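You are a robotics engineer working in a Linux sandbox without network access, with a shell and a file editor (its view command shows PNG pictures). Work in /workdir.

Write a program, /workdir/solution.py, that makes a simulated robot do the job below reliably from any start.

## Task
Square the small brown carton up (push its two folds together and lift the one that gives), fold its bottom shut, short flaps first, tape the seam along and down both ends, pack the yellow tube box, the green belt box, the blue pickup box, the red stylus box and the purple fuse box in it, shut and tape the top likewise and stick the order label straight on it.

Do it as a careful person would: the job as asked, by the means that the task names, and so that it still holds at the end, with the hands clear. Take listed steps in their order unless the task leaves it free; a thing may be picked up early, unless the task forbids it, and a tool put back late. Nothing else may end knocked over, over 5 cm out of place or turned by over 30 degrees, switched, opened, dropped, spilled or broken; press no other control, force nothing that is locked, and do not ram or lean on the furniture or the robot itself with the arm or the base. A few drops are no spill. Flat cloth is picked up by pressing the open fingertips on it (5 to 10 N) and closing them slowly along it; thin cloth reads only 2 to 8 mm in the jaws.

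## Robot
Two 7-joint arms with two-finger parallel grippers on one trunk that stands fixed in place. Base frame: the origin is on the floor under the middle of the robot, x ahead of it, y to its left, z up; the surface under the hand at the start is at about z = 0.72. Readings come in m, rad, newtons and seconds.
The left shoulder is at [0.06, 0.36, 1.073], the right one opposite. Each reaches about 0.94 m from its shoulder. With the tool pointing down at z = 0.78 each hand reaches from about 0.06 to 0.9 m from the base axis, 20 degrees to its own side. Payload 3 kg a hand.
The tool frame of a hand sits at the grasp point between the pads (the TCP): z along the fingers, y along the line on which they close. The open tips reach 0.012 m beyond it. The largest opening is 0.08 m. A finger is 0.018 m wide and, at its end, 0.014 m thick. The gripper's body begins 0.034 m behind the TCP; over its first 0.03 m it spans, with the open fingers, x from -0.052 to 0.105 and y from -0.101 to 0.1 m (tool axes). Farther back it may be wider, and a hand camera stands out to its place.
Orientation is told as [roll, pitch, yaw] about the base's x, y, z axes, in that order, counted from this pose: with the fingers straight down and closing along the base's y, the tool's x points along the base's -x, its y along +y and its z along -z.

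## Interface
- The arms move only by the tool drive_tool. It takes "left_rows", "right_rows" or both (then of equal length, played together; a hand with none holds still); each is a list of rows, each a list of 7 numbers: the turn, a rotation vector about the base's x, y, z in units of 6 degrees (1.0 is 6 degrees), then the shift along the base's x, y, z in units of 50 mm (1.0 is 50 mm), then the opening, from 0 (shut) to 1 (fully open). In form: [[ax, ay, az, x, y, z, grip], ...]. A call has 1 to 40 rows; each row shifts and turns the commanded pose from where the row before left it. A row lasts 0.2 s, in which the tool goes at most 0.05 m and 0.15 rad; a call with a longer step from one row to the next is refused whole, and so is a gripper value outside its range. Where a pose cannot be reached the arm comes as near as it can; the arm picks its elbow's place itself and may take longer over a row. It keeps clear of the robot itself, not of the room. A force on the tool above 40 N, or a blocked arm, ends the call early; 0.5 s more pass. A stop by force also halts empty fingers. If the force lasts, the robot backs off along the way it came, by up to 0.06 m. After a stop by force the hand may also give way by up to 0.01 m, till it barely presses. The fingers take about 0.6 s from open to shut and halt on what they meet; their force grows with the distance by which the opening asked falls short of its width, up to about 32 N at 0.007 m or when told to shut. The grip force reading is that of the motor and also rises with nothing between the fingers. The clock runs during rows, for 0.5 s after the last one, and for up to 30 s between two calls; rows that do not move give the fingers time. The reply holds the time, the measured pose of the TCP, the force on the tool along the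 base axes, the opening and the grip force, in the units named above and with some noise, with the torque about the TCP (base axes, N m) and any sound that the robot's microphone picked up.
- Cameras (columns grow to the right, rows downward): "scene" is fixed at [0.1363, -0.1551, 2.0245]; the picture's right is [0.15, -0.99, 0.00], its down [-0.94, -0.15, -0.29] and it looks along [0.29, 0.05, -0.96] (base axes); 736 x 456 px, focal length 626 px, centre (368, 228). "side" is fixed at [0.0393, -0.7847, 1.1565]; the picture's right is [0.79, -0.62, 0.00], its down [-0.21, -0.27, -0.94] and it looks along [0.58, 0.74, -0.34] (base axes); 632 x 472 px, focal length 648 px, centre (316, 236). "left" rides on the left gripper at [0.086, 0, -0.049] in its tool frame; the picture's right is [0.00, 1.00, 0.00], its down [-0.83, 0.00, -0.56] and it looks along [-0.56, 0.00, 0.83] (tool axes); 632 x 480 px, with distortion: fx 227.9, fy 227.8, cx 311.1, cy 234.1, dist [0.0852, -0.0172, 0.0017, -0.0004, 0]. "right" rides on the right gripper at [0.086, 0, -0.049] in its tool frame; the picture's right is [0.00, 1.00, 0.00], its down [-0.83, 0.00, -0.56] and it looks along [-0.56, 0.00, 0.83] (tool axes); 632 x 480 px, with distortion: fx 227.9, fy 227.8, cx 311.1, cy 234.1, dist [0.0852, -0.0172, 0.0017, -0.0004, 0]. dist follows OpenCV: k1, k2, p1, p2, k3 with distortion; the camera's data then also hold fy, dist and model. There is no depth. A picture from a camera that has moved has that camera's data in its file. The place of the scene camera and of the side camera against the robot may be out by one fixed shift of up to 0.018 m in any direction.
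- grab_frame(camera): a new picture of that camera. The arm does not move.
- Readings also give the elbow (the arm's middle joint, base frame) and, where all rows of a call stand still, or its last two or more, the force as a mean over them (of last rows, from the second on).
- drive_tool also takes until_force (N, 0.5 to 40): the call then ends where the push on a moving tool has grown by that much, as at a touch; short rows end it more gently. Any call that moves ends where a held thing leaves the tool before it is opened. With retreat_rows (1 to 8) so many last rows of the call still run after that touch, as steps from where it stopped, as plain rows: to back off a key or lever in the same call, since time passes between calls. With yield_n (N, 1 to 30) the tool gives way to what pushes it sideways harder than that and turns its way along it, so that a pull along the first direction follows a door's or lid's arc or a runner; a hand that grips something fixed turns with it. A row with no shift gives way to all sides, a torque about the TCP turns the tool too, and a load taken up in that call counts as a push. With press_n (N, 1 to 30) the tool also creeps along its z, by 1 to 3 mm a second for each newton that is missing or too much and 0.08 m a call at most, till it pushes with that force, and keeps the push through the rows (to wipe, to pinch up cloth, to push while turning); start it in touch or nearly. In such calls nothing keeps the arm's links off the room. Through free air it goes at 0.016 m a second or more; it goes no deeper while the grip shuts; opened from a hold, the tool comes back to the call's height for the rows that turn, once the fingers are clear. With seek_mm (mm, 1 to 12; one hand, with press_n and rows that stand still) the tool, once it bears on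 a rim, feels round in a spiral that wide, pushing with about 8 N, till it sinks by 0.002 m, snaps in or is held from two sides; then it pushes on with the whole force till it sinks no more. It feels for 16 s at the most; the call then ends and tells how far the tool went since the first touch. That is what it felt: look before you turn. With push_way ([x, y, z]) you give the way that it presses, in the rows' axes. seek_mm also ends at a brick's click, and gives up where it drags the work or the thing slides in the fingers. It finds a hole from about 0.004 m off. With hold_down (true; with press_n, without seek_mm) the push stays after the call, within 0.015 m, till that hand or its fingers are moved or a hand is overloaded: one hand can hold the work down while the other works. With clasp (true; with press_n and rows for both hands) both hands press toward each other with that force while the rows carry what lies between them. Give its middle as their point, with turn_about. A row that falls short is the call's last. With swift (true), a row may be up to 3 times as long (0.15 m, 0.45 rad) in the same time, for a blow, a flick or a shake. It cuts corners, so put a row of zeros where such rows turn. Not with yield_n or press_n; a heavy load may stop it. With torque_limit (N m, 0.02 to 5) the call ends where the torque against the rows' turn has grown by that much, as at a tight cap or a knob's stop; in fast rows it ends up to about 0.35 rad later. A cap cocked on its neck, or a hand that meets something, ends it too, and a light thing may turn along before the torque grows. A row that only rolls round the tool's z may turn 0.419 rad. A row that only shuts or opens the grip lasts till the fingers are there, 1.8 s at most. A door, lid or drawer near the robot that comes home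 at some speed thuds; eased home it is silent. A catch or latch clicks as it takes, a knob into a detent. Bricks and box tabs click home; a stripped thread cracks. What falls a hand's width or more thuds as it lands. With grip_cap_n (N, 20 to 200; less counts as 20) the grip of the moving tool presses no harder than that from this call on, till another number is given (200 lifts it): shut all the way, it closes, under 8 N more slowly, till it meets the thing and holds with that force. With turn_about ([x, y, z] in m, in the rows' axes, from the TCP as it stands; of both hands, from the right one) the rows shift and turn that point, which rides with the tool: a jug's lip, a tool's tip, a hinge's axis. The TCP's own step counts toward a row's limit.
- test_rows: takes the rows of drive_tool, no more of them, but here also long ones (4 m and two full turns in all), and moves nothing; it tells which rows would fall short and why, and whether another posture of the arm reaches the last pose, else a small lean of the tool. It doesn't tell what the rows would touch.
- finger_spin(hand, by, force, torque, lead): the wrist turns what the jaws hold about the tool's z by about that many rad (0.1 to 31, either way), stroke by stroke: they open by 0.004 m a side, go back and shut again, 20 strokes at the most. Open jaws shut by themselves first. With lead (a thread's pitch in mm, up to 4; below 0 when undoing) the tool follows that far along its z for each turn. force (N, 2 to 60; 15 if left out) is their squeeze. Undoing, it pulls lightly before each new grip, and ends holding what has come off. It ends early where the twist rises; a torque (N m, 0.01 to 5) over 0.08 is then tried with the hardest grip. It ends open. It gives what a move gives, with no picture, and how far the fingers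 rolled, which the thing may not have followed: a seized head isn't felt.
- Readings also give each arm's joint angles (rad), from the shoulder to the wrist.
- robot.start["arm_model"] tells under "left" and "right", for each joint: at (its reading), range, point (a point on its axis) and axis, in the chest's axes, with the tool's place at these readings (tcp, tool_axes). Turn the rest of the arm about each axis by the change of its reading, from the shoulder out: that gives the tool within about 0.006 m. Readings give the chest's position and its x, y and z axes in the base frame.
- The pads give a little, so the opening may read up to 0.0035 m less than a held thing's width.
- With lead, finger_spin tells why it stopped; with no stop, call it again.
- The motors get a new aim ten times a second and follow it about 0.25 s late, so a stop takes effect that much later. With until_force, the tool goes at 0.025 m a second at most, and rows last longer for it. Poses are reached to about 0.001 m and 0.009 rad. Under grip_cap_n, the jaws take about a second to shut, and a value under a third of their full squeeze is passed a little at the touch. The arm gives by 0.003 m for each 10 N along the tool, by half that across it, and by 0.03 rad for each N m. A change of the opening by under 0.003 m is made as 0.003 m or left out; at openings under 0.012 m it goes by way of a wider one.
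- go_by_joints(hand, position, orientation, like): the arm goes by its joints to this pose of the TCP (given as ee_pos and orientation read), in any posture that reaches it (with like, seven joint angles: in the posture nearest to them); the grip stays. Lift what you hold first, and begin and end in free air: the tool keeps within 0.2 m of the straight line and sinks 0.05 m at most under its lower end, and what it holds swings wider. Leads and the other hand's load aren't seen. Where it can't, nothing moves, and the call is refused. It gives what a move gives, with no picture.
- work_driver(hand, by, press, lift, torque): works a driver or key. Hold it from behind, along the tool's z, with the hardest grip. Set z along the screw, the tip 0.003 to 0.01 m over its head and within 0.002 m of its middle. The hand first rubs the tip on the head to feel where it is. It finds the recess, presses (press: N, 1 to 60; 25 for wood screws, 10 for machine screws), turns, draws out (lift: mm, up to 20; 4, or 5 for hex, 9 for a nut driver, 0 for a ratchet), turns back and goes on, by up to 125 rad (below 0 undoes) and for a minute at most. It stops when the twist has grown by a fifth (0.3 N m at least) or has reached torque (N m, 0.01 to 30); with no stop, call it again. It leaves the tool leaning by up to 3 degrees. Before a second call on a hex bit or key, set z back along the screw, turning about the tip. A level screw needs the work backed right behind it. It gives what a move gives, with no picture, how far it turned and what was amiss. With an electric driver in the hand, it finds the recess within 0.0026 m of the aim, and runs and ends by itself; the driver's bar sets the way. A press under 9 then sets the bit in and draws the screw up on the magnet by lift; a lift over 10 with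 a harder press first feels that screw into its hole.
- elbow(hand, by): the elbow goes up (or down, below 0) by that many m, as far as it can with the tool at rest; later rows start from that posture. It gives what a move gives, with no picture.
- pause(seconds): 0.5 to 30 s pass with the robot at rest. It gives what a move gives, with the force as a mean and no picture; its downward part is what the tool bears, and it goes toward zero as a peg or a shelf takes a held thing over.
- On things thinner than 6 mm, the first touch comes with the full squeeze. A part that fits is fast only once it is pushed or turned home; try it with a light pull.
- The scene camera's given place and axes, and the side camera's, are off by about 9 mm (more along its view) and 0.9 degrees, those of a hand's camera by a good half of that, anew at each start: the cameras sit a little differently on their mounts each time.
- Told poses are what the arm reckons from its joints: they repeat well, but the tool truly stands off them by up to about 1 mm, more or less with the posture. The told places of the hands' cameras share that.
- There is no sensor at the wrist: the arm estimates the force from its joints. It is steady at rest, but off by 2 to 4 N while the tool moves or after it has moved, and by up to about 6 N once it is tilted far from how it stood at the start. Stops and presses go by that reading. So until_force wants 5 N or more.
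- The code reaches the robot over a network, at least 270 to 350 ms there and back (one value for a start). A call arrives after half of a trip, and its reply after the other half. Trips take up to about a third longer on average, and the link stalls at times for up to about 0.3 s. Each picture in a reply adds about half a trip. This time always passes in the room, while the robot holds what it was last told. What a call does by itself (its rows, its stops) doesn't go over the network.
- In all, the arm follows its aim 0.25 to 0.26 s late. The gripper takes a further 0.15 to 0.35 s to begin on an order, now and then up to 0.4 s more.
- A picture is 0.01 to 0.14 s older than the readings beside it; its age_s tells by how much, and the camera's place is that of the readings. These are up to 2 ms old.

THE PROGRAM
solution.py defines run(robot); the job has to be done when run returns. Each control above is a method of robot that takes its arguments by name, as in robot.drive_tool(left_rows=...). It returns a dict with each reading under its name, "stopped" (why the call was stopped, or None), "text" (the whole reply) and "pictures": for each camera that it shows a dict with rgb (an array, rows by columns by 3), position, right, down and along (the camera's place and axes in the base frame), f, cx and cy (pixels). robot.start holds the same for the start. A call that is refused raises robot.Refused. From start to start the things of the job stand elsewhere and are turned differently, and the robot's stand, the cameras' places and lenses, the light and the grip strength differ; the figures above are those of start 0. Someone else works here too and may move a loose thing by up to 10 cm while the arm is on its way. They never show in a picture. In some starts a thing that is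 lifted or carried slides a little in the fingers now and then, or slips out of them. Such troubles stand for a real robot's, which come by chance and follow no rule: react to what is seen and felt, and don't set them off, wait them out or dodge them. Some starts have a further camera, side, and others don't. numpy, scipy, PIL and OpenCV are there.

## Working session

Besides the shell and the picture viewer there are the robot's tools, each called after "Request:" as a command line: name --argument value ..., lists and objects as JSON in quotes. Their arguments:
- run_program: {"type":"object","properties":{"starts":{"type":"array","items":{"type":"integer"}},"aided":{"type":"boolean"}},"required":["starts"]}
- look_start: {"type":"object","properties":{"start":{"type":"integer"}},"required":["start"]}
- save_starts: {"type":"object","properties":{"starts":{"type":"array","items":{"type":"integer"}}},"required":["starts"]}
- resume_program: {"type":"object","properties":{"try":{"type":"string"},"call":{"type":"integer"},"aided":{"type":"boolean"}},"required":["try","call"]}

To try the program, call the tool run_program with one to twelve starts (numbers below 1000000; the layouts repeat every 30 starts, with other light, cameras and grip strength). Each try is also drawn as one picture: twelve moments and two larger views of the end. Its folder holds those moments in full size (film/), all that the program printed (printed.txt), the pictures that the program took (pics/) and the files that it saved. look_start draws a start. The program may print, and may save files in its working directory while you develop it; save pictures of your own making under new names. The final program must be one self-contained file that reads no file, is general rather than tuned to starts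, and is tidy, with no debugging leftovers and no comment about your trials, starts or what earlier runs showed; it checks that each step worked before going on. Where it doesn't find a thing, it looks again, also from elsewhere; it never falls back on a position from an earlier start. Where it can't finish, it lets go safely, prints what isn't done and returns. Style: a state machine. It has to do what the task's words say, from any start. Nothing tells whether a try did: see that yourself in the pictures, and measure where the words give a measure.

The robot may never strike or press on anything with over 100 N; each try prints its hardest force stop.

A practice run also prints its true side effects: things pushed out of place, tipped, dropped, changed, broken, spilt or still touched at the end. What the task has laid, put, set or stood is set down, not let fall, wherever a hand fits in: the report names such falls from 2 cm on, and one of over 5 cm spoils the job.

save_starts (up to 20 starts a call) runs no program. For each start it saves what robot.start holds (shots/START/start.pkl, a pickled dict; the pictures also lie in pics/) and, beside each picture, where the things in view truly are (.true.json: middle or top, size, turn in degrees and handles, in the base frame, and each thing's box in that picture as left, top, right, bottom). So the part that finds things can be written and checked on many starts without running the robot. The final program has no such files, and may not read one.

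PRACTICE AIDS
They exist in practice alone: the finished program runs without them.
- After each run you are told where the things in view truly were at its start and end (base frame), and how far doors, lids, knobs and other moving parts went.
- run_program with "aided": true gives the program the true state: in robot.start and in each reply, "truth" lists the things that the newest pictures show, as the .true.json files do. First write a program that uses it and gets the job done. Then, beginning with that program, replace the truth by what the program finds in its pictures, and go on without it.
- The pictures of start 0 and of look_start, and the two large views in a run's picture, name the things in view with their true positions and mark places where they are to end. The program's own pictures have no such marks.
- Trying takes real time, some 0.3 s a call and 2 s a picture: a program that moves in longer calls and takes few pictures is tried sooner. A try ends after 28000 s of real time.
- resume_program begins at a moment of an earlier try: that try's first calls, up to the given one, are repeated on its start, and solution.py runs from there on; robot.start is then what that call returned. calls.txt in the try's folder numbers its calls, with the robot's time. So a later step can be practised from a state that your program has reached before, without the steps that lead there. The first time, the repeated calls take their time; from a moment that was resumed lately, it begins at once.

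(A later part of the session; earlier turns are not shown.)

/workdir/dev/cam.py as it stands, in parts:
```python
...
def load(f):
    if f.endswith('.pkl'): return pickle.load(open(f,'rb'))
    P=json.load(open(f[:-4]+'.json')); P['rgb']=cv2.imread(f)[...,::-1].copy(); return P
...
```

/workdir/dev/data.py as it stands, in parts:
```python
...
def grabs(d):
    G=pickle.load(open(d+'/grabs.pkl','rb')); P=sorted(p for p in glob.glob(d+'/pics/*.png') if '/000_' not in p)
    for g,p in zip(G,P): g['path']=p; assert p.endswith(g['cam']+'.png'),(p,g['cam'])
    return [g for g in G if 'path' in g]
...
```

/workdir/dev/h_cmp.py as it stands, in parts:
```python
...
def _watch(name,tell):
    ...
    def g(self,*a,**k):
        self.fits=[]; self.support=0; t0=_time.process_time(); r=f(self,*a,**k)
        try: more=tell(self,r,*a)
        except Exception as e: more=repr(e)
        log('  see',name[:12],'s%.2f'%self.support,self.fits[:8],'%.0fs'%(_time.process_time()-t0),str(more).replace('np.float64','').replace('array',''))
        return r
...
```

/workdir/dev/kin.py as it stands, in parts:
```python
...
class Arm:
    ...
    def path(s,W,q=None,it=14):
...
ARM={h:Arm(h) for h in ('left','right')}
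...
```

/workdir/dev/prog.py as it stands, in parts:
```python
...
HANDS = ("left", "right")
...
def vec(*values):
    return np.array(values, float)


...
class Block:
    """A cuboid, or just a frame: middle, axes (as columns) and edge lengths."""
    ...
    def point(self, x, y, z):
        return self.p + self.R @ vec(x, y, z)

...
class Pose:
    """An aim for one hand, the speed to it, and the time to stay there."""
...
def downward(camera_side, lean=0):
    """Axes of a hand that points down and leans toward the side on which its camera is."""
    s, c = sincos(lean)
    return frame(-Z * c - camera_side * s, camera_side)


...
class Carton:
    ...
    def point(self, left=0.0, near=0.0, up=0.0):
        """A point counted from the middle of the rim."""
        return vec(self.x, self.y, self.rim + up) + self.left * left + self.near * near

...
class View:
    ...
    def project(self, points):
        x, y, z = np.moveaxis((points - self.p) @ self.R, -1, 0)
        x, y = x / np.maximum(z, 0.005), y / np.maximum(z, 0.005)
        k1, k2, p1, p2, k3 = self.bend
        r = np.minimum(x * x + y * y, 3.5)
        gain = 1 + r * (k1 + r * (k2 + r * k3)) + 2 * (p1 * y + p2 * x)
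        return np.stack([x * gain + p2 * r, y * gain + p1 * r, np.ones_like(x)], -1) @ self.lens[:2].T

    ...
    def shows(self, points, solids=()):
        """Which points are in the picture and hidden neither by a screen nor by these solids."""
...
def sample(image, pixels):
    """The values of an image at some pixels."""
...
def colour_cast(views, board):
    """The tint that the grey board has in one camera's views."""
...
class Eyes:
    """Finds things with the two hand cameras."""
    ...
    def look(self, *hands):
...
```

```bash
cd /workdir; export OMP_NUM_THREADS=1; cat > /tmp/tints.py <<'E'
import sys; sys.path.insert(0,'/workdir')
from dev.vis import *
import json
class R0:
    def __init__(s,st): s.robot=s; s.st=st
    def grab_frame(s,camera): return {'pictures':{camera:s.st['pictures'][camera]}}
    def pose(s,h):
        R = Rotation.from_euler("xyz", s.st[h + "_orientation"]).as_matrix(); return Pose(vec(*s.st[h + "_ee_pos"]), R @ downward(-X))
    def width(s,h): return 0.08
rows=[]
for d in sorted(glob.glob('shots/*'),key=lambda s:int(s.split('/')[1])):
    st=pickle.load(open(d+'/start.pkl','rb')); e=Eyes(R0(st)); vs=e.look(*HANDS)
    T={}
    for c in ('scene','left','right'):
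        for t in json.load(open(d+f'/pics/000_{c}.true.json'))['things']: T[t['name']]=t
    b=Block(vec(*T['label feeder']['centre'][:2],0.73)-[0.101,-0.208,0],np.eye(3))
    C=vec(*T['small brown carton']['centre'])
    o=[]
    for v in vs:
        cast=colour_cast([v],b)
        def med(P):
            P=P[v.shows(P)]
            return [float(np.median(sample(ch,v.project(P)))) for ch in (v.warm,v.yellow,v.light)] if len(P)>3 else [np.nan]*3
        tab=med(np.array([b.point(-0.19,y,-0.01) for y in np.linspace(-.4,.3,40)]+[b.point(x,-0.45,-0.01) for x in np.linspace(-.15,.15,20)]))
        card=med(np.array([C+[x,y,0.005] for x in np.linspace(-.03,.03,5) for y in np.linspace(-.08,.08,9)]))
        brd=med(np.array([b.point(x,y,0) for y in np.linspace(-.36,.36,40) for x in (-.15,-.14)]))
        o.append([*cast,*tab,*card,brd[2]])
    rows+=o
    
A=np.array(rows); names='cw cy tw ty tl kw ky kl bl'.split()
for n,c in zip(names,A.T): print(n,np.round(np.nanpercentile(c,[0,2,10,50,90,98,100]),2))
print('ty-tw',np.round(np.nanpercentile(A[:,3]-A[:,2],[0,2,10,50,90,98,100]),2),'cy-cw',np.round(np.nanpercentile(A[:,1]-A[:,0],[0,2,10,50,90,98,100]),2))
ds=[d.split('/')[1] for d in sorted(glob.glob('shots/*'),key=lambda s:int(s.split('/')[1])) for _ in (0,1)]
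for k in (0,1,4,7,8):
    i=np.argsort(np.nan_to_num(A[:,k],nan=np.nanmedian(A[:,k]))); print(names[k],[(ds[j],round(A[j,k],2)) for j in list(i[:4])+list(i[-4:])])
E
python3 /tmp/tints.py | sed 's/np.float64//g'
```

```text
Traceback (most recent call last):
  File "/tmp/tints.py", line 16, in <module>
    b=Block(vec(*T['label feeder']['centre'][:2],0.73)-[0.101,-0.208,0],np.eye(3))
                 ~^^^^^^^^^^^^^^^^
KeyError: 'label feeder'
```

```bash
cd /workdir; export OMP_NUM_THREADS=1; python3 - <<'E'
s=open('/tmp/tints.py').read()
s=s.replace("""    b=Block(vec(*T['label feeder']['centre'][:2],0.73)-[0.101,-0.208,0],np.eye(3))
""","""    if 'label feeder' not in T and 'packing job board' not in T: print('skip',d,list(T)[:12]); continue
    b=Block(vec(*T['label feeder']['centre'][:2],0.73)-[0.101,-0.208,0],np.eye(3)) if 'label feeder' in T else Block(vec(*T['packing job board']['centre'][:2],0.73),np.eye(3))
""").replace("    rows+=o\n","    rows+=o; DS+=[d.split('/')[1]]*2\n").replace("rows=[]","rows=[]; DS=[]").replace("for k in (0,1,4,7,8):","ds=DS\nfor k in (0,1,4,7,8):")
open('/tmp/tints.py','w').write(s)
E
python3 /tmp/tints.py | sed 's/np.float64//g' | cut -c1-250
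```

```text
cw [-0.08 -0.06 -0.03  0.02  0.05  0.07  0.07]
cy [-0.05 -0.01  0.01  0.06  0.1   0.12  0.14]
tw [-0.24 -0.23 -0.2  -0.14 -0.11 -0.09  0.2 ]
ty [0.15 0.16 0.2  0.24 0.28 0.33 0.45]
tl [4.48 4.62 4.72 4.9  5.07 5.12 5.3 ]
kw [0.17 0.19 0.21 0.26 0.3  0.31 0.33]
ky [0.3  0.34 0.37 0.42 0.46 0.49 0.51]
kl [4.21 4.42 4.51 4.73 4.96 5.03 5.17]
bl [4.49 4.59 4.69 4.86 5.05 5.17 5.32]
ty-tw [0.25 0.34 0.36 0.39 0.44 0.45 0.47] cy-cw [-0.05 -0.01  0.01  0.04  0.08  0.1   0.1 ]
cw [('1005', (-0.08)), ('1021', (-0.07)), ('7', (-0.06)), ('1010', (-0.06)), ('24', (0.07)), ('1020', (0.07)), ('1020', (0.07)), ('9', (0.07))]
cy [('17', (-0.05)), ('1010', (-0.03)), ('1005', (-0.02)), ('1009', (-0.01)), ('1001', (0.12)), ('9', (0.12)), ('24', (0.14)), ('13', (0.14))]
tl [('1003', (4.48)), ('1039', (4.61)), ('1027', (4.62)), ('5', (4.64)), ('1037', (5.12)), ('1018', (5.12)), ('19', (5.12)), ('1036', (5.3))]
kl [('1003', (4.21)), ('5', (4.35)), ('1022', (4.41)), ('1006', (4.43)), ('18', (5.02)), ('22', (5.04)), ('1036', (5.1)), ('19', (5.17))]
bl [('1003', (4.49)), ('1022', (4.56)), ('1039', (4.6)), ('1022', (4.62)), ('1031', (5.13)), ('1037', (5.17)), ('19', (5.17)), ('1036', (5.32))]
```

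```bash
cd /workdir; for d in runs/064_*; do echo "== $d"; grep -n -B2 "TROUBLE" $d/log.txt | grep -v '^--' | grep -v ' ~ ' | cut -c1-330 | sed 's/C\[.*//' | head -24; done
```

```text
== runs/064_start1
336-  #201 t519 drive l[0.676,0.3115,0.77]F[-1,-2,2]w0.0  
338:  TROUBLE the red stylus box is not between the fingers
370-  #221 t563 drive l[0.6673,0.2419,0.9309]F[-1,0,-1]w0.0 stopped in row 6 (left hand): the held thing left the tool; the commanded pose is now the measured one heard: thud 
371:  TROUBLE stopped in row 6 (left hand): the held thing left the tool; the commanded pose is now the measured one
479-  #287 t732 drive r[0.3709,0.0091,0.9357]F[-3,0,1]w0.0225  right hand out of reach, approached as far as the arm can: row 20 (row 20: joint 2, 7 at its end (1 is at the shoulder); short by 0.02 m and 0.105 rad) heard: rip 
480:  TROUBLE a pose was out of reach
== runs/064_start11
== runs/064_start13
123-  #74 t212 drive r[0.6802,-0.0034,1.0184]F[4,-2,-6]w0.0242  
125:  TROUBLE the tape did not catch
339-  #207 t548 drive l[0.8198,0.5128,0.9492]F[1,0,0]w0.0437  
341:  TROUBLE the red stylus box is not where it was seen
== runs/064_start14
42-  #26 t64 drive l[0.4828,-0.0085,0.7481]F[1,-1,0]w0.0 r[0.4704,-0.2228,0.8774]F[0,-1,0]w0.0802 stopped in row 40 (right hand): the force on the tool passed its limit at 40 N (the readings are from after the stop); the commanded pose is now the measured one 
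43:  TROUBLE stopped in row 40 (right hand): the force on the tool passed its limit at 40 N (the readings are from after the stop); the commanded pose is now the measured one
91-  #54 t165 drive l[0.3705,-0.0515,0.9646]F[-2,1,8]w0.0  left hand out of reach, approached as far as the arm can: row 22 (row 22: the arm would meet the other arm; short by 0.009 m and 0.0 rad) 
92:  TROUBLE a pose was out of reach
312-  #188 t500 drive l[0.3879,-0.0751,0.932]F[-3,-2,-1]w0.0  left hand out of reach, approached as far as the arm can: row 3 (row 3: joint 1 at its end (1 is at the shoulder); short by 0.006 m and 0.0 rad) 
313:  TROUBLE a pose was out of reach
== runs/064_start2
== runs/064_start20
16-  #11 t32 drive l[0.485,0.2079,0.7446]F[1,3,-1]w0.0 r[0.4707,-0.0837,0.8242]F[1,0,0]w0.08 stopped in row 23 (right hand): the force on the tool passed its limit at 40 N (the readings are from after the stop); the commanded pose is now the measured one 
17:  TROUBLE stopped in row 23 (right hand): the force on the tool passed its limit at 40 N (the readings are from after the stop); the commanded pose is now the measured one
77-  see find_gun_in_ s0.29 [] 0s None
78:  TROUBLE the gun's handle is not between the fingers
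92-  #54 t176 drive l[0.3875,0.03,0.9816]F[0,1,0]w0.0  left hand out of reach, approached as far as the arm can: row 13 (row 13: the arm would meet the other arm; short by 0.009 m and 0.0 rad) 
93:  TROUBLE a pose was out of reach
107-  #63 t205 drive l[0.3754,0.0596,1.0047]F[1,2,2]w0.0  left hand out of reach, approached as far as the arm can: row 11 (row 11: the arm would meet the other arm; short by 0.003 m and 0.052 rad) 
108:  TROUBLE a pose was out of reach
122-  #72 t232 drive l[0.3667,0.0663,1.0055]F[2,0,1]w0.0  left hand out of reach, approached as far as the arm can: row 12 (row 12: the arm would meet the other arm; short by 0.021 m and 0.0 rad) 
123:  TROUBLE a pose was out of reach
== runs/064_start23
143-  #83 t282 drive l[0.5853,0.2127,0.7653]F[1,1,3]w0.0  
145:  TROUBLE the yellow tube box is not between the fingers
== runs/064_start3
42-  #26 t71 drive l[0.4349,0.091,0.7511]F[-1,2,-1]w0.0 r[0.4201,-0.1216,0.8782]F[-2,-3,2]w0.08 stopped in row 40 (right hand): the force on the tool passed its limit at 40 N (the readings are from after the stop); the commanded pose is now the measured one 
43:  TROUBLE stopped in row 40 (right hand): the force on the tool passed its limit at 40 N (the readings are from after the stop); the commanded pose is now the measured one
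178-[18] spread t=338 upright 0.412 0.032 y121.4 s-2 [ 1  2 -1  0]
179-  #103 t343 drive l[0.3538,0.0893,0.8816]F[2,-4,-2]w0.0 r[0.4385,-0.0503,0.8777]F[-2,2,2]w0.0 stopped in row 11 (left hand): the force on the tool passed its limit at 46 N (the readings are from after the stop); the commanded pose is now the measured one 
180:  TROUBLE stopped in row 11 (left hand): the force on the tool passed its limit at 46 N (the readings are from after the stop); the commanded pose is now the measured one
190-  #109 t371 drive l[0.3231,0.1373,0.8079]F[1,-2,1]w0.0 r[0.4472,-0.0689,0.8077]F[0,-2,3]w0.0  
191-  #110 t373 drive l[0.3292,0.1271,0.8381]F[1,-1,0]w0.0 r[0.4435,-0.063,0.8653]F[1,-1,0]w0.0  left hand out of reach, approached as far as the arm can: row 3 (row 3: the arm would meet the robot's body; short by 0.027 m and 0.0 rad) 
192:  TROUBLE a pose was out of reach
422-  #255 t747 drive l[0.2879,0.2009,1.0087]F[1,0,-2]w0.0798  left hand out of reach, approached as far as the arm can: row 4 (row 4: joint 5, 6 at its end (1 is at the shoulder); short by 0.015 m and 0.035 rad) 
423-  #256 go_by_joints REFUSED it found no way there; nothing moved
424:  TROUBLE a move was refused: it found no way there; nothing moved
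490-  #298 t887 drive l[0.2896,0.1991,1.0084]F[0,-1,-1]w0.08  left hand out of reach, approached as far as the arm can: row 4 (row 4: joint 5, 6 at its end (1 is at the shoulder); short by 0.014 m and 0.035 rad) 
491-  #299 go_by_joints REFUSED it found no way there; nothing moved
492:  TROUBLE a move was refused: it found no way there; nothing moved
== runs/064_start6
183-  #109 t347 drive l[0.5237,0.2611,0.822]F[1,0,-1]w0.0332  left hand out of reach, approached as far as the arm can: row 5 (row 5: joint 6 at its end (1 is at the shoulder); short by 0.025 m and 0.0 rad) 
184:  TROUBLE a pose was out of reach
== runs/064_start9
2-  #1 t2 drive l[0.4405,0.1399,1.0601]F[-2,2,1]w0.0799 r[0.4407,-0.3198,1.0598]F[2,-1,1]w0.0799  
4:  TROUBLE the board is not in sight
10-  #6 t11 drive l[0.4792,0.1402,1.091]F[-1,1,1]w0.0799 r[0.4792,-0.3201,1.0908]F[-1,-1,-1]w0.0799  
12:  TROUBLE the board is not in sight
```

```bash
cd /workdir; cat dev/kin.py dev/body.py; cat dev/h_rehearse.py | head -80; ls runs/068*; head -c 1500 runs/068*/joints.txt
```

```text
import pickle, sys
sys.path.insert(0,'/workdir/dev')
from lib import *
AM=pickle.load(open('/workdir/shots/0/start.pkl','rb'))['arm_model']
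CH=V(0,0,1.0731)
def rodr(a,t):
    K=np.array([[0,-a[2],a[1]],[a[2],0,-a[0]],[-a[1],a[0],0]]); return np.eye(3)+math.sin(t)*K+(1-math.cos(t))*K@K
class Arm:
    def __init__(s,h):
        m=AM[h]; s.h=h; s.at=np.array(m['at']); s.P=np.array(m['point'])+CH; s.A=np.array([unit(a) for a in m['axis']])
        s.tcp=np.array(m['tcp'])+CH; s.R=Rot.from_matrix(np.array(m['tool_axes']).T).as_matrix(); s.rng=np.array(m['range'])
    def fk(s,q):
        R=np.eye(3); t=np.zeros(3); P=[];A=[]
        for i in range(7):
            P.append(R@s.P[i]+t); A.append(R@s.A[i])
            Ri=rodr(s.A[i],q[i]-s.at[i]); t=t+R@(s.P[i]-Ri@s.P[i]); R=R@Ri
        return R@s.tcp+t,R@s.R,np.array(P),np.array(A)
    def ik(s,p,R,q,it=60,k=0.06):
        q=np.array(q,float); mid=s.rng.mean(1); half=(s.rng[:,1]-s.rng[:,0])/2
        for n in range(it):
            pc,Rc,P,A=s.fk(q); e=np.r_[p-pc,0.3*rotvec(R@Rc.T)]
            J=np.vstack([np.cross(A,pc-P).T,0.3*A.T])
            Ji=J.T@np.linalg.inv(J@J.T+4e-4*np.eye(6))
            u=(q-mid)/half; g=-(u**7)*4-0.1*u
            N=np.linalg.svd(J)[2][-1]
            dq=Ji@e+N*np.clip((N@g)*k,-0.03,0.03)*(n<it-4)
            dq*=min(1,0.15/(np.abs(dq).max()+1e-9))
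            q=np.clip(q+dq,s.rng[:,0],s.rng[:,1])
        pc,Rc,P,A=s.fk(q)
        return q,np.linalg.norm(p-pc)+0.3*np.linalg.norm(rotvec(R@Rc.T))
    def margin(s,q): 
        m=np.minimum(q-s.rng[:,0],s.rng[:,1]-q); return m.min(),int(m.argmin())+1
    def path(s,W,q=None,it=14):
        q=s.at.copy() if q is None else q; out=[]
        p0,R0_,_,_=s.fk(q)
        for p,R in W:
            a=rotvec(R@R0_.T); n=max(1,math.ceil(max(np.linalg.norm(p-p0)/0.06,np.linalg.norm(a)/0.3))); worst=0; wm=(9,0)
            for k in range(1,n+1):
                q,e=s.ik(p0+(p-p0)*k/n,Rot.from_rotvec(a*k/n).as_matrix()@R0_,q,it); worst=max(worst,e); wm=min(wm,s.margin(q))
            out.append((q,worst,wm)); p0,R0_=p,R
        return out
ARM={h:Arm(h) for h in ('left','right')}
def rep(h,W,q=None):
    o=ARM[h].path(W,q)
    for (p,R),(q,e,m) in zip(W,o):
        print(h[0],np.round(p,3),'z',np.round(R[:,2],2),'x',np.round(R[:,0],2),'err %.3f marg %.2f j%d'%(e,*m),'q',np.round(q,2))
    return o[-1][0]
from kin import *
import itertools
def boxpts(c,h,R=np.eye(3),n=0.012):
    g=[np.linspace(-a,a,max(2,int(2*a/n)+1)) for a in h]; P=np.array(list(itertools.product(*g)))
    e=(np.abs(np.abs(P)-h)<1e-9).sum(1); return P[e>=1]@R.T+c, e[e>=1]
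def cyl(c,a,r,L,n=0.012):
    a=unit(a); u=unit(np.cross(a,[0.3,0.5,0.8])); v=np.cross(a,u)
    return np.array([c+a*s+r*(u*math.cos(t)+v*math.sin(t)) for s in np.linspace(-L/2,L/2,max(2,int(L/n)+1)) for t in np.linspace(0,6.283,int(6.283*r/n)+1)])
CR=np.column_stack([-CAM_D,Y,CAM_A]); 
PARTS={'body':(V(0,0,-0.05),V(0.021,0.101,0.016),np.eye(3)),'body2':(V(0,0,-0.084),V(0.029,0.102,0.018),np.eye(3)),'grip':(V(0,0,-0.122),V(0.04,0.088,0.017),np.eye(3)),'block':(V(-0.041,0,-0.062),V(0.011,0.02,0.024),np.eye(3)),
 'cam':(CAM_P-CAM_A*0.013,V(0.012,0.014,0.012),CR),'stalk':(V(0.06,0,-0.085),V(0.04,0.005,0.005),rot(Y,-38))}
HAND={k:boxpts(*v) for k,v in PARTS.items()}
def parts(h,p,R,g,q=None,edges=False):
    o={k:(P[e>=2] if edges else P)@R.T+p for k,(P,e) in HAND.items()}
    o['fing']=np.vstack([boxpts(V(0,s*(0.04*g+0.007),-0.011),V(0.009,0.007,0.023))[0] for s in(1,-1)])@R.T+p
    o['l7']=cyl(V(0,0,-0.128),Z,0.044,0.055,0.02 if edges else 0.012)@R.T+p
    o['l6']=cyl(V(0,0,-0.21),Z,0.046,0.11,0.03 if edges else 0.012)@R.T+p
    if q is not None:
        _,_,P,A=ARM[h].fk(q); c=P[5]+A[5]*np.dot(p-P[5],A[5])
        o['j6']=cyl(c,A[5],0.055,0.12,0.03 if edges else 0.015)
        o['l5']=cyl(c-A[4]*0.17*np.sign(np.dot(A[4],c-P[3])),A[4],0.06,0.34,0.03)
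    return o
def sdbox(P,c,h,R=np.eye(3)):
    d=np.abs((P-c)@R)-h; return np.linalg.norm(np.maximum(d,0),axis=1)+np.minimum(d.max(1),0)

def world(B):
    B=V(B[0],B[1],0); I=np.eye(3)
    return {'board':(B+V(0,0,0.72),V(0.165,0.39,0.01),I),'table':(B+V(0.2,0,0.70),V(0.41,0.6,0.02),I),
      'feeder':(B+V(0.101,-0.208,0.7675),V(0.059,0.06,0.0375),I),'label':(B+V(0.063,-0.208,0.805),V(0.045,0.03,0.001),I),
      'boxesL':(B+V(0,0.33,0.75),V(0.17,0.085,0.02),I),'boxesB':(B+V(0.16,0.1,0.75),V(0.06,0.24,0.02),I),
      'gun':(B+V(0,-0.335,0.759),V(0.154,0.063,0.029),I),
      'leaflet':(B+V(0.273,0,0.852),V(0.003,0.21,0.16),rot(Y,35))}
def clear(h,p,R,g,obs,q=None,skip=()):
    o=[]
    for k,P in parts(h,p,R,g,q).items():
        for n,b in obs.items():
            if (k,n) not in skip: o.append((sdbox(P,*b).min(),k,n))
    return sorted(o)
def fmt(o,n=2): return ' '.join('%s/%s %.0f'%(k,m,d*1000) for d,k,m in o[:n])

# ---- dev: rehearsal with test_rows
class RecArms(Arms):
    def __init__(s):
        s.aim={'left':Pose(vec(0.44,0.14,1.06),downward(-X),0.08),'right':Pose(vec(0.44,-0.32,1.06),downward(-X),0.08)}; s.W=[]; s.tag=''
    def width(s,h): return 0.0032 if h=='left' else 0.022
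    def settle(s,*h): pass
    def unwind(s,h,pose,like=None): s.move(**{h:[pose]})
    heard='rip'
    def travel(s,left=None,right=None): s.move(left and [left],right and [right])
    def move(s,left=None,right=None,**o):
        for a,b in itertools.zip_longest(left or [],right or []):
            for h,x in (('left',a),('right',b)):
                if x: s.aim[h]=x.but(opening=x.opening if x.opening is not None else s.aim[h].opening)
            s.W.append((s.tag,s.aim['left'],s.aim['right']))
class FakeEyes:
    def look(s,*c): return []
    def find_carton(s,v,e,b): return e
    def find_gun(s,v,b): return Block(b.point(0.038,-0.319,0.044),np.eye(3))
    def find_label(s,v,b): return Block(b.point(0.063,-0.208,0.075),np.eye(3))
    def taped(s,*a): return True
    def labelled(s,*a): return True
def record(B,dx,dy,phi):
    j=Job.__new__(Job); j.arms=RecArms(); j.eyes=FakeEyes(); j.board=Block(vec(*B,0.73),np.eye(3)); j.boxes={}; j.packed=[]; j.done=set(); j.gun_home=None
    j.workplace=lambda po: Carton(po,B[0]+dx,B[1]+dy,phi)
    j.carton=Carton('lying',B[0]-0.025,B[1]+0.016,0,5)
    def do(*names):
        for n in names: j.arms.tag=n+('T' if j.carton.posture=='upright' else ''); getattr(j,n)()
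    do('assess','stand','assess','fold_short','assess','fold_long','tape','inspect_tape','tip_over','set_upright','assess','spread','assess')
    j.arms.tag='pack'; j.arms.move(right=[lookout(j.carton,-1,0.25)])
    for it in list(ITEMS.values())[1:4]:
        r=packing_reach(it); p=Pose(j.carton.point(it.left,r),downward(j.carton.near*-np.sign(r)))
        j.arms.move([Pose(vec(B[0],B[1]+0.3,0.95),downward(Y)),p.at_height(0.94),p.at_height(0.787),p.at_height(0.96)])
    j.packed=list(ITEMS)
    do('assess','fold_short','assess','fold_long','tape','inspect_tape','label','inspect_label')
    return j.arms.W
def rehearse(robot,arms,W,tags):
    ks=[k for k,w in enumerate(W) if w[0] in tags]; k0=ks[0]
    pts=[(k-k0,W[k][1],W[k][2]) for k in [k0-1]+ks]
    if tags[0].startswith('tape'): pts=[(-2,W[k0-1][1]+Z*0.1,W[k0-1][2])]+pts[:38]
    for tol in (0.001,0.01,0.02,0.03,0.045,0.06):
        now=dict(arms.aim); rows={h:[] for h in HANDS}; lab=[]
        for n,(k,*g) in enumerate(pts):
            legs={h:Leg(h,now[h],x) for h,x in zip(HANDS,g)}
            size=max(np.linalg.norm(l.shift)+0.15*np.linalg.norm(l.swing+l.rest) for l in legs.values())
            if size<tol: continue
            c=2 if any(l.swing.any() for l in legs.values()) else 1
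            for h,l in legs.items(): rows[h]+=l.rows(c,0); now[h]=l.goal
            lab+=[k]*c
        if len(lab)<=40: break
    try: t=robot.test_rows(left_rows=rows['left'],right_rows=rows['right'])['text']
    except robot.Refused as e: return 'REFUSED '+str(e)[:100]
    if 'fall short' not in t: return None
    import re
    t=re.sub(r'; no clear posture[^)]*|; another posture[^)]*| \(1 is at the shoulder\)| hand would fall short','',t.replace('\n',' '))
    t=re.sub(r'row ((\d+, )*\d+)',lambda m:'@'+','.join(str(lab[int(x)-1]) for x in m.group(1).split(', ')),t)
    return t[:260]
def run(robot):
    import time
    j=Job(robot); arms=j.arms; F=open('log.txt','w')
    arms.move([Pose(vec(0.44, 0.14, 1.06), downward(-X), OPEN)],[Pose(vec(0.44, -0.32, 1.06), downward(-X), OPEN)]); t0=time.time()
    for B in BS:
        j.board=Block(vec(*B,0.73),np.eye(3)); c=j.workplace('upright')
        arms.travel(lookout(c,1),lookout(c,-1))
        cand=(B,c.x-B[0],c.y-B[1],c.yaw); W=record(*cand); print('B',B,'cand',np.round(cand[1:],3),file=F)
        for tags in STEPTAGS:
            r=rehearse(robot,arms,W,tags)
            if r: print('   ',tags[0],r,flush=True,file=F)
    print('real',time.time()-t0)
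BS=[(.46,-.05),(.46,-.1),(.51,0),(.51,-.1),(.51,-.2),(.56,0),(.56,-.1),(.56,-.2),(.61,0),(.61,-.15),(.66,0),(.66,-.1),(.66,-.2)]
STEPTAGS=(('fold_short',),('fold_long',),('tape',),('inspect_tape',),('tip_over',),('set_upright',),('spreadT',),('pack',),('fold_shortT',),('fold_longT',),('tapeT',),('inspect_tapeT',),('labelT',))
calls.txt
film
film.png
grabs.pkl
joints.txt
log.txt
pics
printed.txt
solution.py
states.pkl
1 survey [0.22, -0.33, 0.29, 2.44, 0.11, 1.02, 0.44] [0.3, -0.51, -0.18, 2.6, -0.1, 1.05, 0.19]
4 survey [0.16, 0.22, 0.07, 2.05, 0.45, 0.83, -1.64] [0.6, 0.29, -0.28, 1.98, 0.56, 0.85, -1.6]
7 survey [0.32, 0.11, -0.1, 2.22, 0.02, 0.82, 0.2] [0.78, 0.09, -0.48, 2.22, 0.06, 0.84, 0.26]
10 square [0.42, 0.7, -0.18, 2.02, 0.27, 0.44, 1.61] [0.64, 0.73, -0.18, 1.91, 0.67, 0.5, -0.08]
11 square [-0.06, 0.74, 0.3, 1.99, 0.69, 0.44, 1.1] [0.73, 0.54, -0.3, 1.97, 0.55, 0.64, 0.04]
12 square [-0.03, 0.17, 0.31, 1.92, -0.05, 1.07, 0.29] [0.72, 0.54, -0.3, 1.97, 0.55, 0.64, 0.03]
13 square [-0.03, 0.17, 0.31, 1.92, -0.05, 1.07, 0.3] [0.81, 0.25, -0.4, 1.82, 0.11, 1.09, 0.38]
14 assess [-0.25, 0.24, 0.46, 2.06, 0.33, 0.82, -1.59] [0.52, 0.3, -0.17, 1.95, 0.52, 0.84, -1.56]
17 square [0.34, 0.69, -0.09, 2.01, 0.14, 0.44, 1.7] [0.73, 0.67, -0.3, 1.94, 0.72, 0.57, -0.11]
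18 square [-0.48, 0.64, 0.66, 2.07, 0.68, 0.59, 1.07] [0.95, 0.61, -0.45, 1.78, 0.41, 0.82, 0.3]
19 square [-0.54, 0.46, 0.68, 2.1, 0.7, 0.74, 1.11] [0.95, 0.47, -0.5, 1.86, 0.36, 0.87, 0.27]
20 assess [-0.79, 0.27, 1.11, 1.95, 0.11, 0.97, -1.33] [0.6, 0.17, -0.32, 1.89, 0.46, 1.03, -1.52]
23 stand [-0.62, -0.03, 1.11, 2.2, 0.03, 0.96, 0.47] [0.41, 0.04, -0.42, 2.01, 0.56, 1.18, -1.86]
24 stand [0.6, -0.04, 0.14, 2.43, -1.36, 0.5, 0.34] [0.41, 0.04, -0.42, 2.01, 0.56, 1.18, -1.85]
25 stand [0.73, 0.56, 0.13, 2.3, -2.3, 1.42, 1.31] [0.41, 0.04, -0.42, 2.01, 0.56, 1.18, -1.85]
26 stand [0.26, 0.26, 0.22, 1.92, -0.07, 0.97, 0
```

```bash
cd /workdir; export OMP_NUM_THREADS=1; cat dev/mock.py | head -70; python3 -c "
import sys; sys.path.insert(0,'dev')
from kin import *
for h in ARM: print(ARM[h].rng.T, ARM[h].at, np.round(ARM[h].P,3), np.round(ARM[h].A,2),sep='\n')
"; head -12 runs/068*/calls.txt | cut -c1-200; sed -n 17,200p runs/068*/joints.txt
```

```text
"""Dry run of the state machine with a kinematic mock robot and mock eyes; optional random faults."""
import sys,random,os,pickle; os.chdir('/tmp')
exec(open('/workdir/dev/prog.py').read())
class Mock:
    class Refused(Exception): pass
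    def __init__(s,rate):
        s.P={'left':[vec(.6,.17,1.04),downward(-X),0.08],'right':[vec(.56,-.24,.97),downward(-X),0.08]}; s.rate=rate; s.t=0; s.n=0; s.start=s.reply()
    def reply(s,stopped=None):
        r={'stopped':stopped,'text':'heard: rip\nevery row is in reach','t':s.t}; s.n+=1
        for h,(p,R,w) in s.P.items():
            if w<0.001:
                fr=sys._getframe(); names=[]
                while fr: names.append(fr.f_code.co_name); L=fr.f_locals if fr.f_code.co_name=='pick' else locals().get('L'); fr=fr.f_back
                w=0.022 if h=='right' else L['grip'].width(L['box']) if 'pick' in names else 0.0032
            r.update({h+'_ee_pos':p.tolist(),h+'_orientation':Rotation.from_matrix(R@downward(-X).T).as_euler('xyz').tolist(),h+'_gripper_width':w,h+'_grasp_force':0,h+'_wrist_force':[0,0,0],h+'_ft_torque':[0,0,0],h+'_joint angles':[0,0,0,2,0,1,0]})
        return r
    def drive_tool(s,**k):
        for h in HANDS:
            for row in k.get(h+'_rows',[]):
                assert np.linalg.norm(row[3:6])<=1.0001 and np.linalg.norm(row[:3])*6<=8.6,row
                p,R,w=s.P[h]; s.P[h]=[p+vec(*row[3:6])*.05,turn(np.radians(vec(*row[:3])*6))@R,row[6]*.08]
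        s.t+=0.85+0.2*max(len(k.get(h+'_rows',[])) for h in HANDS)
        return s.reply('the held thing left the tool' if random.random()<s.rate else None)
    def test_rows(s,**k): return s.reply()
    def pause(s,**k): return s.reply()
    def go_by_joints(s,hand,position,orientation,like=None):
        s.P[hand][:2]=vec(*position),Rotation.from_euler('xyz',orientation).as_matrix()@downward(-X); return s.reply()
B=level_frame(0.56,-0.1,0)
class Eyes:
    def __init__(s,arms): s.arms=arms; s.box={n:Block(B.point(x,y,ITEMS[n].size[2]/2),rot(Z,90),vec(*ITEMS[n].size)) for n,(x,y) in zip(ITEMS,[(.125,.305),(.045,.305),(-.04,.35),(-.04,.2),(-.12,.305)])}
    def ok(s): return random.random()>s.arms.robot.rate*3
    def look(s,*h): s.arms.robot.t+=0.5*len(h); return []
    def find_board(s,v): return B
    def calibrate(s,v,b): return v,B,Carton('lying',*B.point(-.025,.05,0)[:2],0,88)
    def find_carton(s,v,e,b,*a): return e if s.ok() else None
    def find_box(s,v,n,b,e=None):
        if e is not None: s.box[n]=e
        return s.box[n] if s.ok() else None
    def find_gun(s,v,b,*a): return Block(B.point(.03,-.319,.044),np.eye(3)) if s.ok() else None
    def find_gun_in_hand(s): return Block(np.zeros(3),downward(-X)) if s.ok() else None
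    def find_label(s,v,b): return B.part((.063,-.208,.075),LABEL_SIZE) if s.ok() else None
    def taped(s,*a): return s.ok()
    labelled=shows_inside=taped
if __name__=='__main__':
    for seed in range(int(sys.argv[1])):
        random.seed(seed); r=Mock(0.02*(seed>0)); j=Job(r)
        if seed: import io,contextlib; o=io.StringIO(); c=contextlib.redirect_stdout(o); c.__enter__()
        j.run('survey')
        if seed: c.__exit__(None,None,None); print(seed,o.getvalue().count('\n'),o.getvalue().split('\n')[-3:][:2])
        else: print(r.t,r.n,dict(j.visits))
[[-2.86234 -1.72788 -2.86234  0.10472 -2.86234 -0.57596 -3.64774]
 [ 2.86234  1.72788  2.86234  3.03687  2.86234  3.12414  2.07694]]
[ 0.21066  0.14713  0.12881  1.95337 -0.02234  1.04144  0.34976]
[[0.06  0.36  1.073]
 [0.06  0.36  1.073]
 [0.105 0.35  1.386]
 [0.182 0.323 1.374]
 [0.534 0.197 1.251]
 [0.534 0.197 1.251]
 [0.616 0.167 1.144]]
[[ 0.    0.   -1.  ]
 [ 0.21  0.98  0.  ]
 [-0.14  0.03 -0.99]
 [ 0.33  0.94 -0.02]
 [-0.81  0.3   0.5 ]
 [ 0.34  0.94  0.  ]
 [-0.   -0.    1.  ]]
[[-2.86234 -1.72788 -2.86234  0.10472 -2.86234 -0.57596 -3.64774]
 [ 2.86234  1.72788  2.86234  3.03687  2.86234  3.12414  2.07694]]
[ 0.1419   0.03438  0.08587  2.30366 -0.00349  0.80285  0.23038]
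[[ 0.06  -0.36   1.073]
 [ 0.06  -0.36   1.073]
 [ 0.071 -0.358  1.389]
 [ 0.151 -0.34   1.386]
 [ 0.476 -0.264  1.179]
 [ 0.476 -0.264  1.179]
 [ 0.562 -0.244  1.072]]
[[ 0.    0.    1.  ]
 [-0.14  0.99  0.  ]
 [ 0.03  0.    1.  ]
 [-0.23  0.97  0.  ]
 [ 0.7   0.16 -0.69]
 [-0.23  0.97  0.  ]
 [ 0.    0.   -1.  ]]
1 2.9 s drive_tool
2 3.2 s grab_frame
3 3.8 s grab_frame
4 8.3 s drive_tool
5 8.7 s grab_frame
6 9.2 s grab_frame
7 13.5 s drive_tool
8 13.9 s grab_frame
9 14.4 s grab_frame
10 29.7 s drive_tool
11 36.1 s drive_tool
12 42.0 s drive_tool
27 assess [0.02, 0.01, 0.23, 2.05, 0.4, 1.02, -1.49] [0.56, 0.09, -0.26, 1.95, 0.41, 1.05, -1.5]
30 fold_short [0.02, 0.01, 0.23, 2.05, 0.4, 1.02, -1.49] [0.4, 0.03, -0.36, 2.03, 0.56, 1.15, -1.82]
31 fold_short [0.32, 0.45, 0.23, 1.63, -0.31, 1.17, -1.01] [0.4, 0.03, -0.36, 2.03, 0.55, 1.14, -1.82]
32 fold_short [0.35, 0.27, 0.29, 1.91, -0.29, 1.1, -0.9] [0.4, 0.03, -0.36, 2.03, 0.55, 1.14, -1.82]
33 assess [0.06, -0.01, 0.18, 2.08, 0.4, 1.0, -1.48] [0.52, 0.08, -0.22, 1.96, 0.42, 1.04, -1.51]
36 fold_long [0.28, 0.43, 0.23, 2.02, 0.14, 0.6, -1.13] [0.44, 0.52, -0.0, 1.8, 1.02, 0.81, -1.93]
37 fold_long [0.2, 0.19, 0.23, 2.06, 0.2, 0.8, -1.21] [0.44, 0.57, 0.02, 1.78, 1.05, 0.78, -1.96]
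38 fold_long [0.4, 0.32, 0.23, 2.18, -0.36, 0.54, 1.0] [0.44, 0.58, 0.02, 1.78, 1.05, 0.78, -1.96]
39 fold_long [0.4, 0.32, 0.23, 2.18, -0.36, 0.53, 1.0] [0.38, 0.06, -0.17, 1.98, 0.46, 1.08, -1.65]
41 tape [0.4, 0.32, 0.23, 2.18, -0.36, 0.53, 1.0] [0.41, 0.24, -0.31, 2.11, 0.1, 0.8, 0.05]
43 tape [0.4, 0.32, 0.23, 2.18, -0.36, 0.53, 1.0] [0.31, 0.72, -0.24, 1.87, 0.29, 0.59, -0.12]
44 tape [0.4, 0.32, 0.23, 2.18, -0.37, 0.53, 1.0] [-0.34, 0.34, 0.26, 1.93, 1.42, 1.61, -2.26]
45 tape [0.4, 0.32, 0.23, 2.18, -0.36, 0.53, 1.0] [0.05, 0.92, 0.35, 1.09, 1.41, 1.24, -1.87]
47 tape [0.4, 0.32, 0.23, 2.18, -0.36, 0.53, 1.0] [0.0, 0.84, 0.39, 1.3, 1.43, 1.22, -1.98]
48 tape [0.4, 0.32, 0.23, 2.18, -0.37, 0.53, 1.0] [-0.09, 0.57, 0.46, 1.72, 1.56, 1.2, -2.34]
49 tape [0.05, 0.41, 0.33, 2.09, 1.13, 0.66, -2.13] [-0.15, 0.34, 0.52, 2.06, 1.69, 1.24, -2.49]
50 tape [0.05, 0.41, 0.33, 2.09, 1.13, 0.66, -2.13] [-0.88, -0.4, 1.45, 2.79, 2.24, 1.66, -3.64]
51 tape [0.05, 0.42, 0.33, 2.09, 1.13, 0.66, -2.13] [-1.26, -0.43, 1.74, 2.63, 2.21, 1.69, -3.17]
52 tape [0.05, 0.42, 0.33, 2.09, 1.13, 0.66, -2.13] [-0.73, -0.47, 1.06, 2.49, 2.04, 1.61, -2.36]
53 tape [0.01, 0.26, 0.3, 2.14, 1.05, 0.78, -2.04] [-0.92, 0.51, 0.95, 1.94, 1.2, 1.37, -2.21]
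54 tape [-0.04, -0.02, 0.18, 2.08, 0.47, 1.06, -1.63] [-0.92, 0.51, 0.95, 1.95, 1.2, 1.37, -2.21]
55 tape [-0.04, -0.02, 0.18, 2.08, 0.47, 1.06, -1.63] [0.15, 0.4, -0.09, 1.89, 0.04, 0.86, 0.04]
56 tape [-0.04, -0.02, 0.18, 2.08, 0.47, 1.06, -1.63] [0.15, 0.35, -0.09, 1.86, 0.04, 0.94, 0.04]
57 tape [-0.04, -0.02, 0.18, 2.08, 0.47, 1.06, -1.63] [0.2, 0.15, -0.06, 1.92, 0.01, 1.07, 0.13]
58 inspect_tape [0.18, 0.59, 0.26, 1.36, -0.15, 1.21, -2.13] [0.44, -0.04, 0.19, 2.24, 0.0, 0.94, 0.05]
61 inspect_tape [0.02, 0.01, 0.23, 2.05, 0.39, 1.02, -1.5] [0.28, 0.09, 0.03, 1.95, 0.39, 1.04, -1.48]
62 stow_gun [0.02, 0.01, 0.23, 2.05, 0.39, 1.02, -1.5] [0.27, 0.22, -0.17, 2.11, 0.05, 0.82, 0.07]
```

```bash
cd /workdir; grep -l "left the tool" runs/*/log.txt | tr '\n' ' '; echo; for d in runs/061_start58 runs/061_start3 runs/057_start26 runs/064_start1; do echo == $d; grep -n -B5 -A12 "left the tool" $d/log.txt | grep -v ' ~ ' | cut -c1-210 | sed 's/C\[.*//' | head -16; done
```

```text
runs/057_start26/log.txt runs/059_start1/log.txt runs/061_start3/log.txt runs/061_start58/log.txt runs/064_start1/log.txt 
== runs/061_start58
75-  #59 t147 drive r[0.6881,-0.4683,0.7737]F[-2,1,2]w0.0219  
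77-  #60 t153 drive r[0.6328,-0.2986,1.1064]F[0,-1,-4]w0.0219  
79:  #61 t156 drive r[0.7551,-0.1394,1.0918]F[0,1,0]w0.0 stopped in row 5 (right hand): the held thing left the tool; the commanded pose is now the measured one heard: thud 
80:  TROUBLE stopped in row 5 (right hand): the held thing left the tool; the commanded pose is now the measured one
81-  #62 t160 drive l[0.5246,-0.0652,1.0561]F[0,1,1]w0.01  
83-  #63 t165 drive r[0.7542,-0.1899,1.0915]F[0,-1,-2]w0.01  
85-[11] assess t=165 inverted 0.602 -0.063 y89.0 s3 [90 90 90 90]
86-  #64 t168 drive l[0.6037,0.0862,1.0881]F[1,2,0]w0.0801 r[0.5995,-0.2127,1.0879]F[-1,1,0]w0.0796  
88-[12] fold_long t=168 inverted 0.601 -0.061 y88.0 s2 [88 88 53 53]
89-  #68 t174 drive l[0.6031,-0.0405,0.8991]F[1,-1,9]w0.0801 r[0.6451,-0.083,0.929]F[0,1,-1]w0.0  
91-  #69 t176 drive l[0.6048,0.0112,0.9956]F[1,1,0]w0.0801 r[0.6466,-0.0752,0.9053]F[-2,-1,6]w0.0  
== runs/061_start3
296-[29] tape t=522 upright 0.403 0.049 y117.0 s-3 [90 90 90 90]
297-  #214 t526 drive r[0.4298,-0.3495,0.9494]F[1,3,2]w0.0798  
299-  #216 t531 drive r[0.4885,-0.3697,0.7745]F[1,1,1]w0.0219  
301:  #217 t533 drive r[0.489,-0.3697,0.8349]F[2,-2,0]w0.0 stopped in row 5 (right hand): the held thing left the tool; the commanded pose is now the measured one 
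302:  TROUBLE stopped in row 5 (right hand): the held thing left the tool; the commanded pose is now the measured one
303-  #218 t538 drive l[0.3436,-0.0017,1.0565]F[1,0,2]w0.058  
305-  #219 t542 drive r[0.4708,-0.3702,1.0502]F[-1,2,1]w0.0099  
307-[30] assess t=542 upright 0.403 0.049 y117.0 s-3 [90 90 90 90]
308-  #220 t546 drive l[0.3339,0.1829,1.0199]F[0,-1,1]w0.08 r[0.4708,-0.0851,1.0204]F[-1,-2,4]w0.08  
310-[31] fold_long t=546 upright 0.403 0.048 y117.0 s-3 [88 88 32 32]
311-  #224 t552 drive l[0.3935,0.0678,0.8343]F[0,6,22]w0.0798 r[0.4628,0.0404,0.8678]F[4,-20,9]w0.0283  
313-  #225 t554 drive l[0.3702,0.1121,0.9291]F[1,0,0]w0.08 r[0.4533,0.0544,0.8344]F[-5,1,15]w0.0281  
--
319-[32] tape t=566 upright 0.395 0.064 y119.0 s-3 [90 90 90 90]
320-  #229 t570 drive r[0.4302,-0.3506,0.9489]F[1,-2,-1]w0.0796  
322-  #231 t576 drive r[0.4999,-0.3625,0.7734]F[-4,1,2]w0.0219  
== runs/057_start26
117-  #85 t256 drive l[0.6843,0.3119,0.7646]F[-1,2,1]w0.0323  
119-  #86 t258 drive l[0.6844,0.3118,0.9289]F[-1,1,-2]w0.0323  
121:  #87 t260 drive l[0.6616,0.2629,0.9316]F[0,2,-2]w0.0057 stopped in row 3 (left hand): the held thing left the tool; the commanded pose is now the measured one heard: thud 
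122:  TROUBLE stopped in row 3 (left hand): the held thing left the tool; the commanded pose is now the measured one
123-  #88 t264 drive l[0.6617,0.2625,1.0504]F[-2,0,-1]w0.016  
125-  #89 t269 drive r[0.5811,-0.2436,1.0649]F[0,-1,1]w0.0798  
127-[16] assess t=269 upright 0.515 0.020 y104.0 s-3 [  0   0 -82 -81]
128-  #90 t272 drive l[0.4791,0.1652,1.0197]F[2,4,-2]w0.0798 r[0.5516,-0.1244,1.0193]F[1,-2,1]w0.0798  
130-[17] pack t=272 upright 0.515 0.020 y104.0 s-3 [  0   0 -82 -81]
131-  #94 t276 drive r[0.575,-0.2236,1.0196]F[2,0,1]w0.0798  
133-  #95 t278 drive l[0.5007,0.2806,1.0302]F[0,2,-3]w0.0798  
== runs/064_start1
366-  #219 t559 drive l[0.6908,0.3122,0.7603]F[-1,0,0]w0.0344  
368-  #220 t561 drive l[0.6902,0.3116,0.929]F[0,0,0]w0.0344  
370:  #221 t563 drive l[0.6673,0.2419,0.9309]F[-1,0,-1]w0.0 stopped in row 6 (left hand): the held thing left the tool; the commanded pose is now the measured one heard: thud 
371:  TROUBLE stopped in row 6 (left hand): the held thing left the tool; the commanded pose is now the measured one
372-  #222 t567 drive l[0.6669,0.2417,1.05]F[0,0,0]w0.0099  
374-  #223 t571 drive r[0.5958,-0.2511,1.0653]F[-1,0,1]w0.0799  
376-[27] assess t=571 upright 0.606 0.021 y87.9 s-2 [  1   1 -83 -83]
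377-  #224 t574 drive l[0.6125,0.1713,1.0202]F[0,-1,0]w0.0795 r[0.5999,-0.1284,1.0198]F[0,1,1]w0.0799  
379-  see find_carton s0.79 [0.79] 2s ('upright', 'upright', [0.7, -0.2], [-0.2, 0.5], [1, 1, -83, -82], [0, 0, -82, -82])
380-[28] pack t=574 upright 0.606 0.021 y87.8 s-2 [  1   1 -83 -82]
381-  #227 t578 drive r[0.5965,-0.2289,1.0207]F[0,0,2]w0.0799  
383-  #228 t582 drive l[0.6551,0.0183,0.978]F[0,0,0]w0.0795  
```

```bash
cd /workdir; for d in runs/061_start58 runs/059_start1; do echo == $d; cat $d/printed.txt | cut -c1-200; grep -n "^\[\|TROUBLE\|see find_gun" $d/log.txt | cut -c1-150 | tail -22; done; grep -n -B8 "left the tool" runs/059_start1/log.txt | grep -v ' ~ ' | cut -c1-200 | sed 's/C\[.*//' | tail -7; python3 - <<'E'
import pickle
for d in ('runs/061_start58','runs/061_start3'):
    G=pickle.load(open(d+'/grabs.pkl','rb')); last=None
    for g in G:
        t=g['truth'].get('red tape gun')
        if t:
            s=(t['centre'],t['yaw'],t['tilt'])
            if s!=last: print(d,g['n'],g['state'],s); last=s
E
```

```text
== runs/061_start58
In 'tape': stopped in row 5 (right hand): the held thing left the tool; the commanded pose is now the measured one
In 'fold_long': the long flaps are not shut
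In 'tape': the gun's handle is not between the fingers
stop at fold_long a pose was out of reach
1:[0] survey t=0 None
8:[1] clear t=13 lying 0.635 -0.099 y0.0 s88 [0 0 0 0]
29:[2] assess t=42 lying 0.635 -0.099 y0.0 s88 [0 0 0 0]
32:[3] square t=46 lying 0.635 -0.099 y0.0 s88 [0 0 0 0]
39:[4] assess t=74 lying 0.635 -0.134 y0.0 s5 [0 0 0 0]
42:[5] stand t=80 lying 0.637 -0.128 y0.0 s4 [0 0 0 0]
50:[6] assess t=99 inverted 0.605 -0.070 y91.9 s4 [0 0 0 0]
53:[7] fold_short t=103 inverted 0.602 -0.069 y92.0 s8 [0 0 0 0]
60:[8] assess t=118 inverted 0.602 -0.069 y92.0 s8 [62 62  0  0]
63:[9] fold_long t=120 inverted 0.602 -0.064 y89.0 s3 [59 62 -1  0]
72:[10] tape t=139 inverted 0.602 -0.063 y89.0 s3 [90 90 90 90]
80:  TROUBLE stopped in row 5 (right hand): the held thing left the tool; the commanded pose is now the measured one
85:[11] assess t=165 inverted 0.602 -0.063 y89.0 s3 [90 90 90 90]
88:[12] fold_long t=168 inverted 0.601 -0.061 y88.0 s2 [88 88 53 53]
97:  TROUBLE the long flaps are not shut
102:[13] assess t=193 inverted 0.601 -0.050 y89.0 s3 [90 90 53 90]
105:[14] fold_long t=197 inverted 0.593 -0.068 y83.0 s3 [89 89 52 53]
114:[15] tape t=213 inverted 0.595 -0.057 y85.0 s3 [90 90 90 90]
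119:  TROUBLE the gun's handle is not between the fingers
124:[16] assess t=240 inverted 0.595 -0.057 y85.0 s3 [90 90 90 90]
127:[17] fold_long t=243 inverted 0.589 -0.062 y79.0 s2 [88 88 53 53]
133:  TROUBLE a pose was out of reach
== runs/059_start1
In 'tape': stopped in row 5 (right hand): the held thing left the tool; the commanded pose is now the measured one
stop at stand the flap is not between the fingers
1:[0] survey t=0 None
8:[1] square t=14 lying 0.635 0.051 y0.0 s88 [0 0 0 0]
15:[2] assess t=40 lying 0.635 0.016 y0.0 s5 [0 0 0 0]
18:[3] stand t=46 lying 0.635 0.021 y0.0 s4 [0 0 0 0]
26:[4] assess t=66 inverted 0.605 0.020 y90.0 s4 [0 0 0 0]
29:[5] fold_short t=69 inverted 0.603 0.023 y90.0 s8 [0 0 0 0]
36:[6] assess t=85 inverted 0.603 0.023 y90.0 s8 [62 62  0  0]
39:[7] fold_long t=87 inverted 0.604 0.020 y90.0 s3 [61 61 -1 -1]
48:[0] tape x Carton(posture='inverted', x=np.float64(0.6136990728898395), y=np.float64(0.021928488012635063), yaw=np.float64(89.0), skew=2.9000000000
116:[8] assess t=175 inverted 0.614 0.022 y89.0 s3 [90 90 90 90]
119:[9] stand t=178 lying 0.337 -0.055 y-85.0 s3 [0 0 0 0]
125:  TROUBLE the flap is not between the fingers
100-  S [-100, 8, 95] -> n-103.9 u8.3 F n-1.4 l0.1 z2.4 T 0.25 0.14 -0.73 w0.0227 gun[43, -19, 13] 
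101-  #62 t153 drive r[0.7236,0.004,1.0774]F[2,0,4]w0.0232  
103-  S [-90, 8, 85] -> n-94.3 u9.3 F n-1.6 l-0.1 z3.6 T 0.17 0.21 -0.73 w0.0232 gun[43, -21, 12] 
104-  #63 t155 drive r[0.6835,0.0051,1.0768]F[2,0,2]w0.0279  
106-  S [-50, 8, 85] -> n-55.0 u8.7 F n-1.7 l0.0 z1.9 T 0.34 0.11 -0.94 w0.0279 gun[40, -30, 12] 
107:  #64 t157 drive l[0.5375,0.1334,0.9623]F[-1,-1,1]w0.0799 r[0.6819,0.0056,1.0761]F[-3,0,5]w0.0 stopped in row 5 (right hand): the held thing left the tool; the commanded pose is now the measured o
runs/061_start58 2 survey ([0.661, -0.485, 0.759], 180.0, 0)
runs/061_start58 65 assess ([0.651, -0.283, 1.077], 44.0, 91)
runs/061_start3 2 survey ([0.461, -0.385, 0.759], 180.0, 0)
runs/061_start3 63 tape ([0.613, 0.141, 1.058], -145.0, 89)
runs/061_start3 78 inspect_tape ([0.46, -0.386, 0.759], -180.0, 0)
runs/061_start3 198 tape ([0.604, 0.121, 0.992], -153.0, 90)
runs/061_start3 206 assess ([0.461, -0.386, 0.759], 180.0, 0)
runs/061_start3 221 assess ([0.473, -0.38, 0.759], -178.0, 0)
runs/061_start3 237 assess ([0.493, -0.363, 0.759], -173.0, 0)
```

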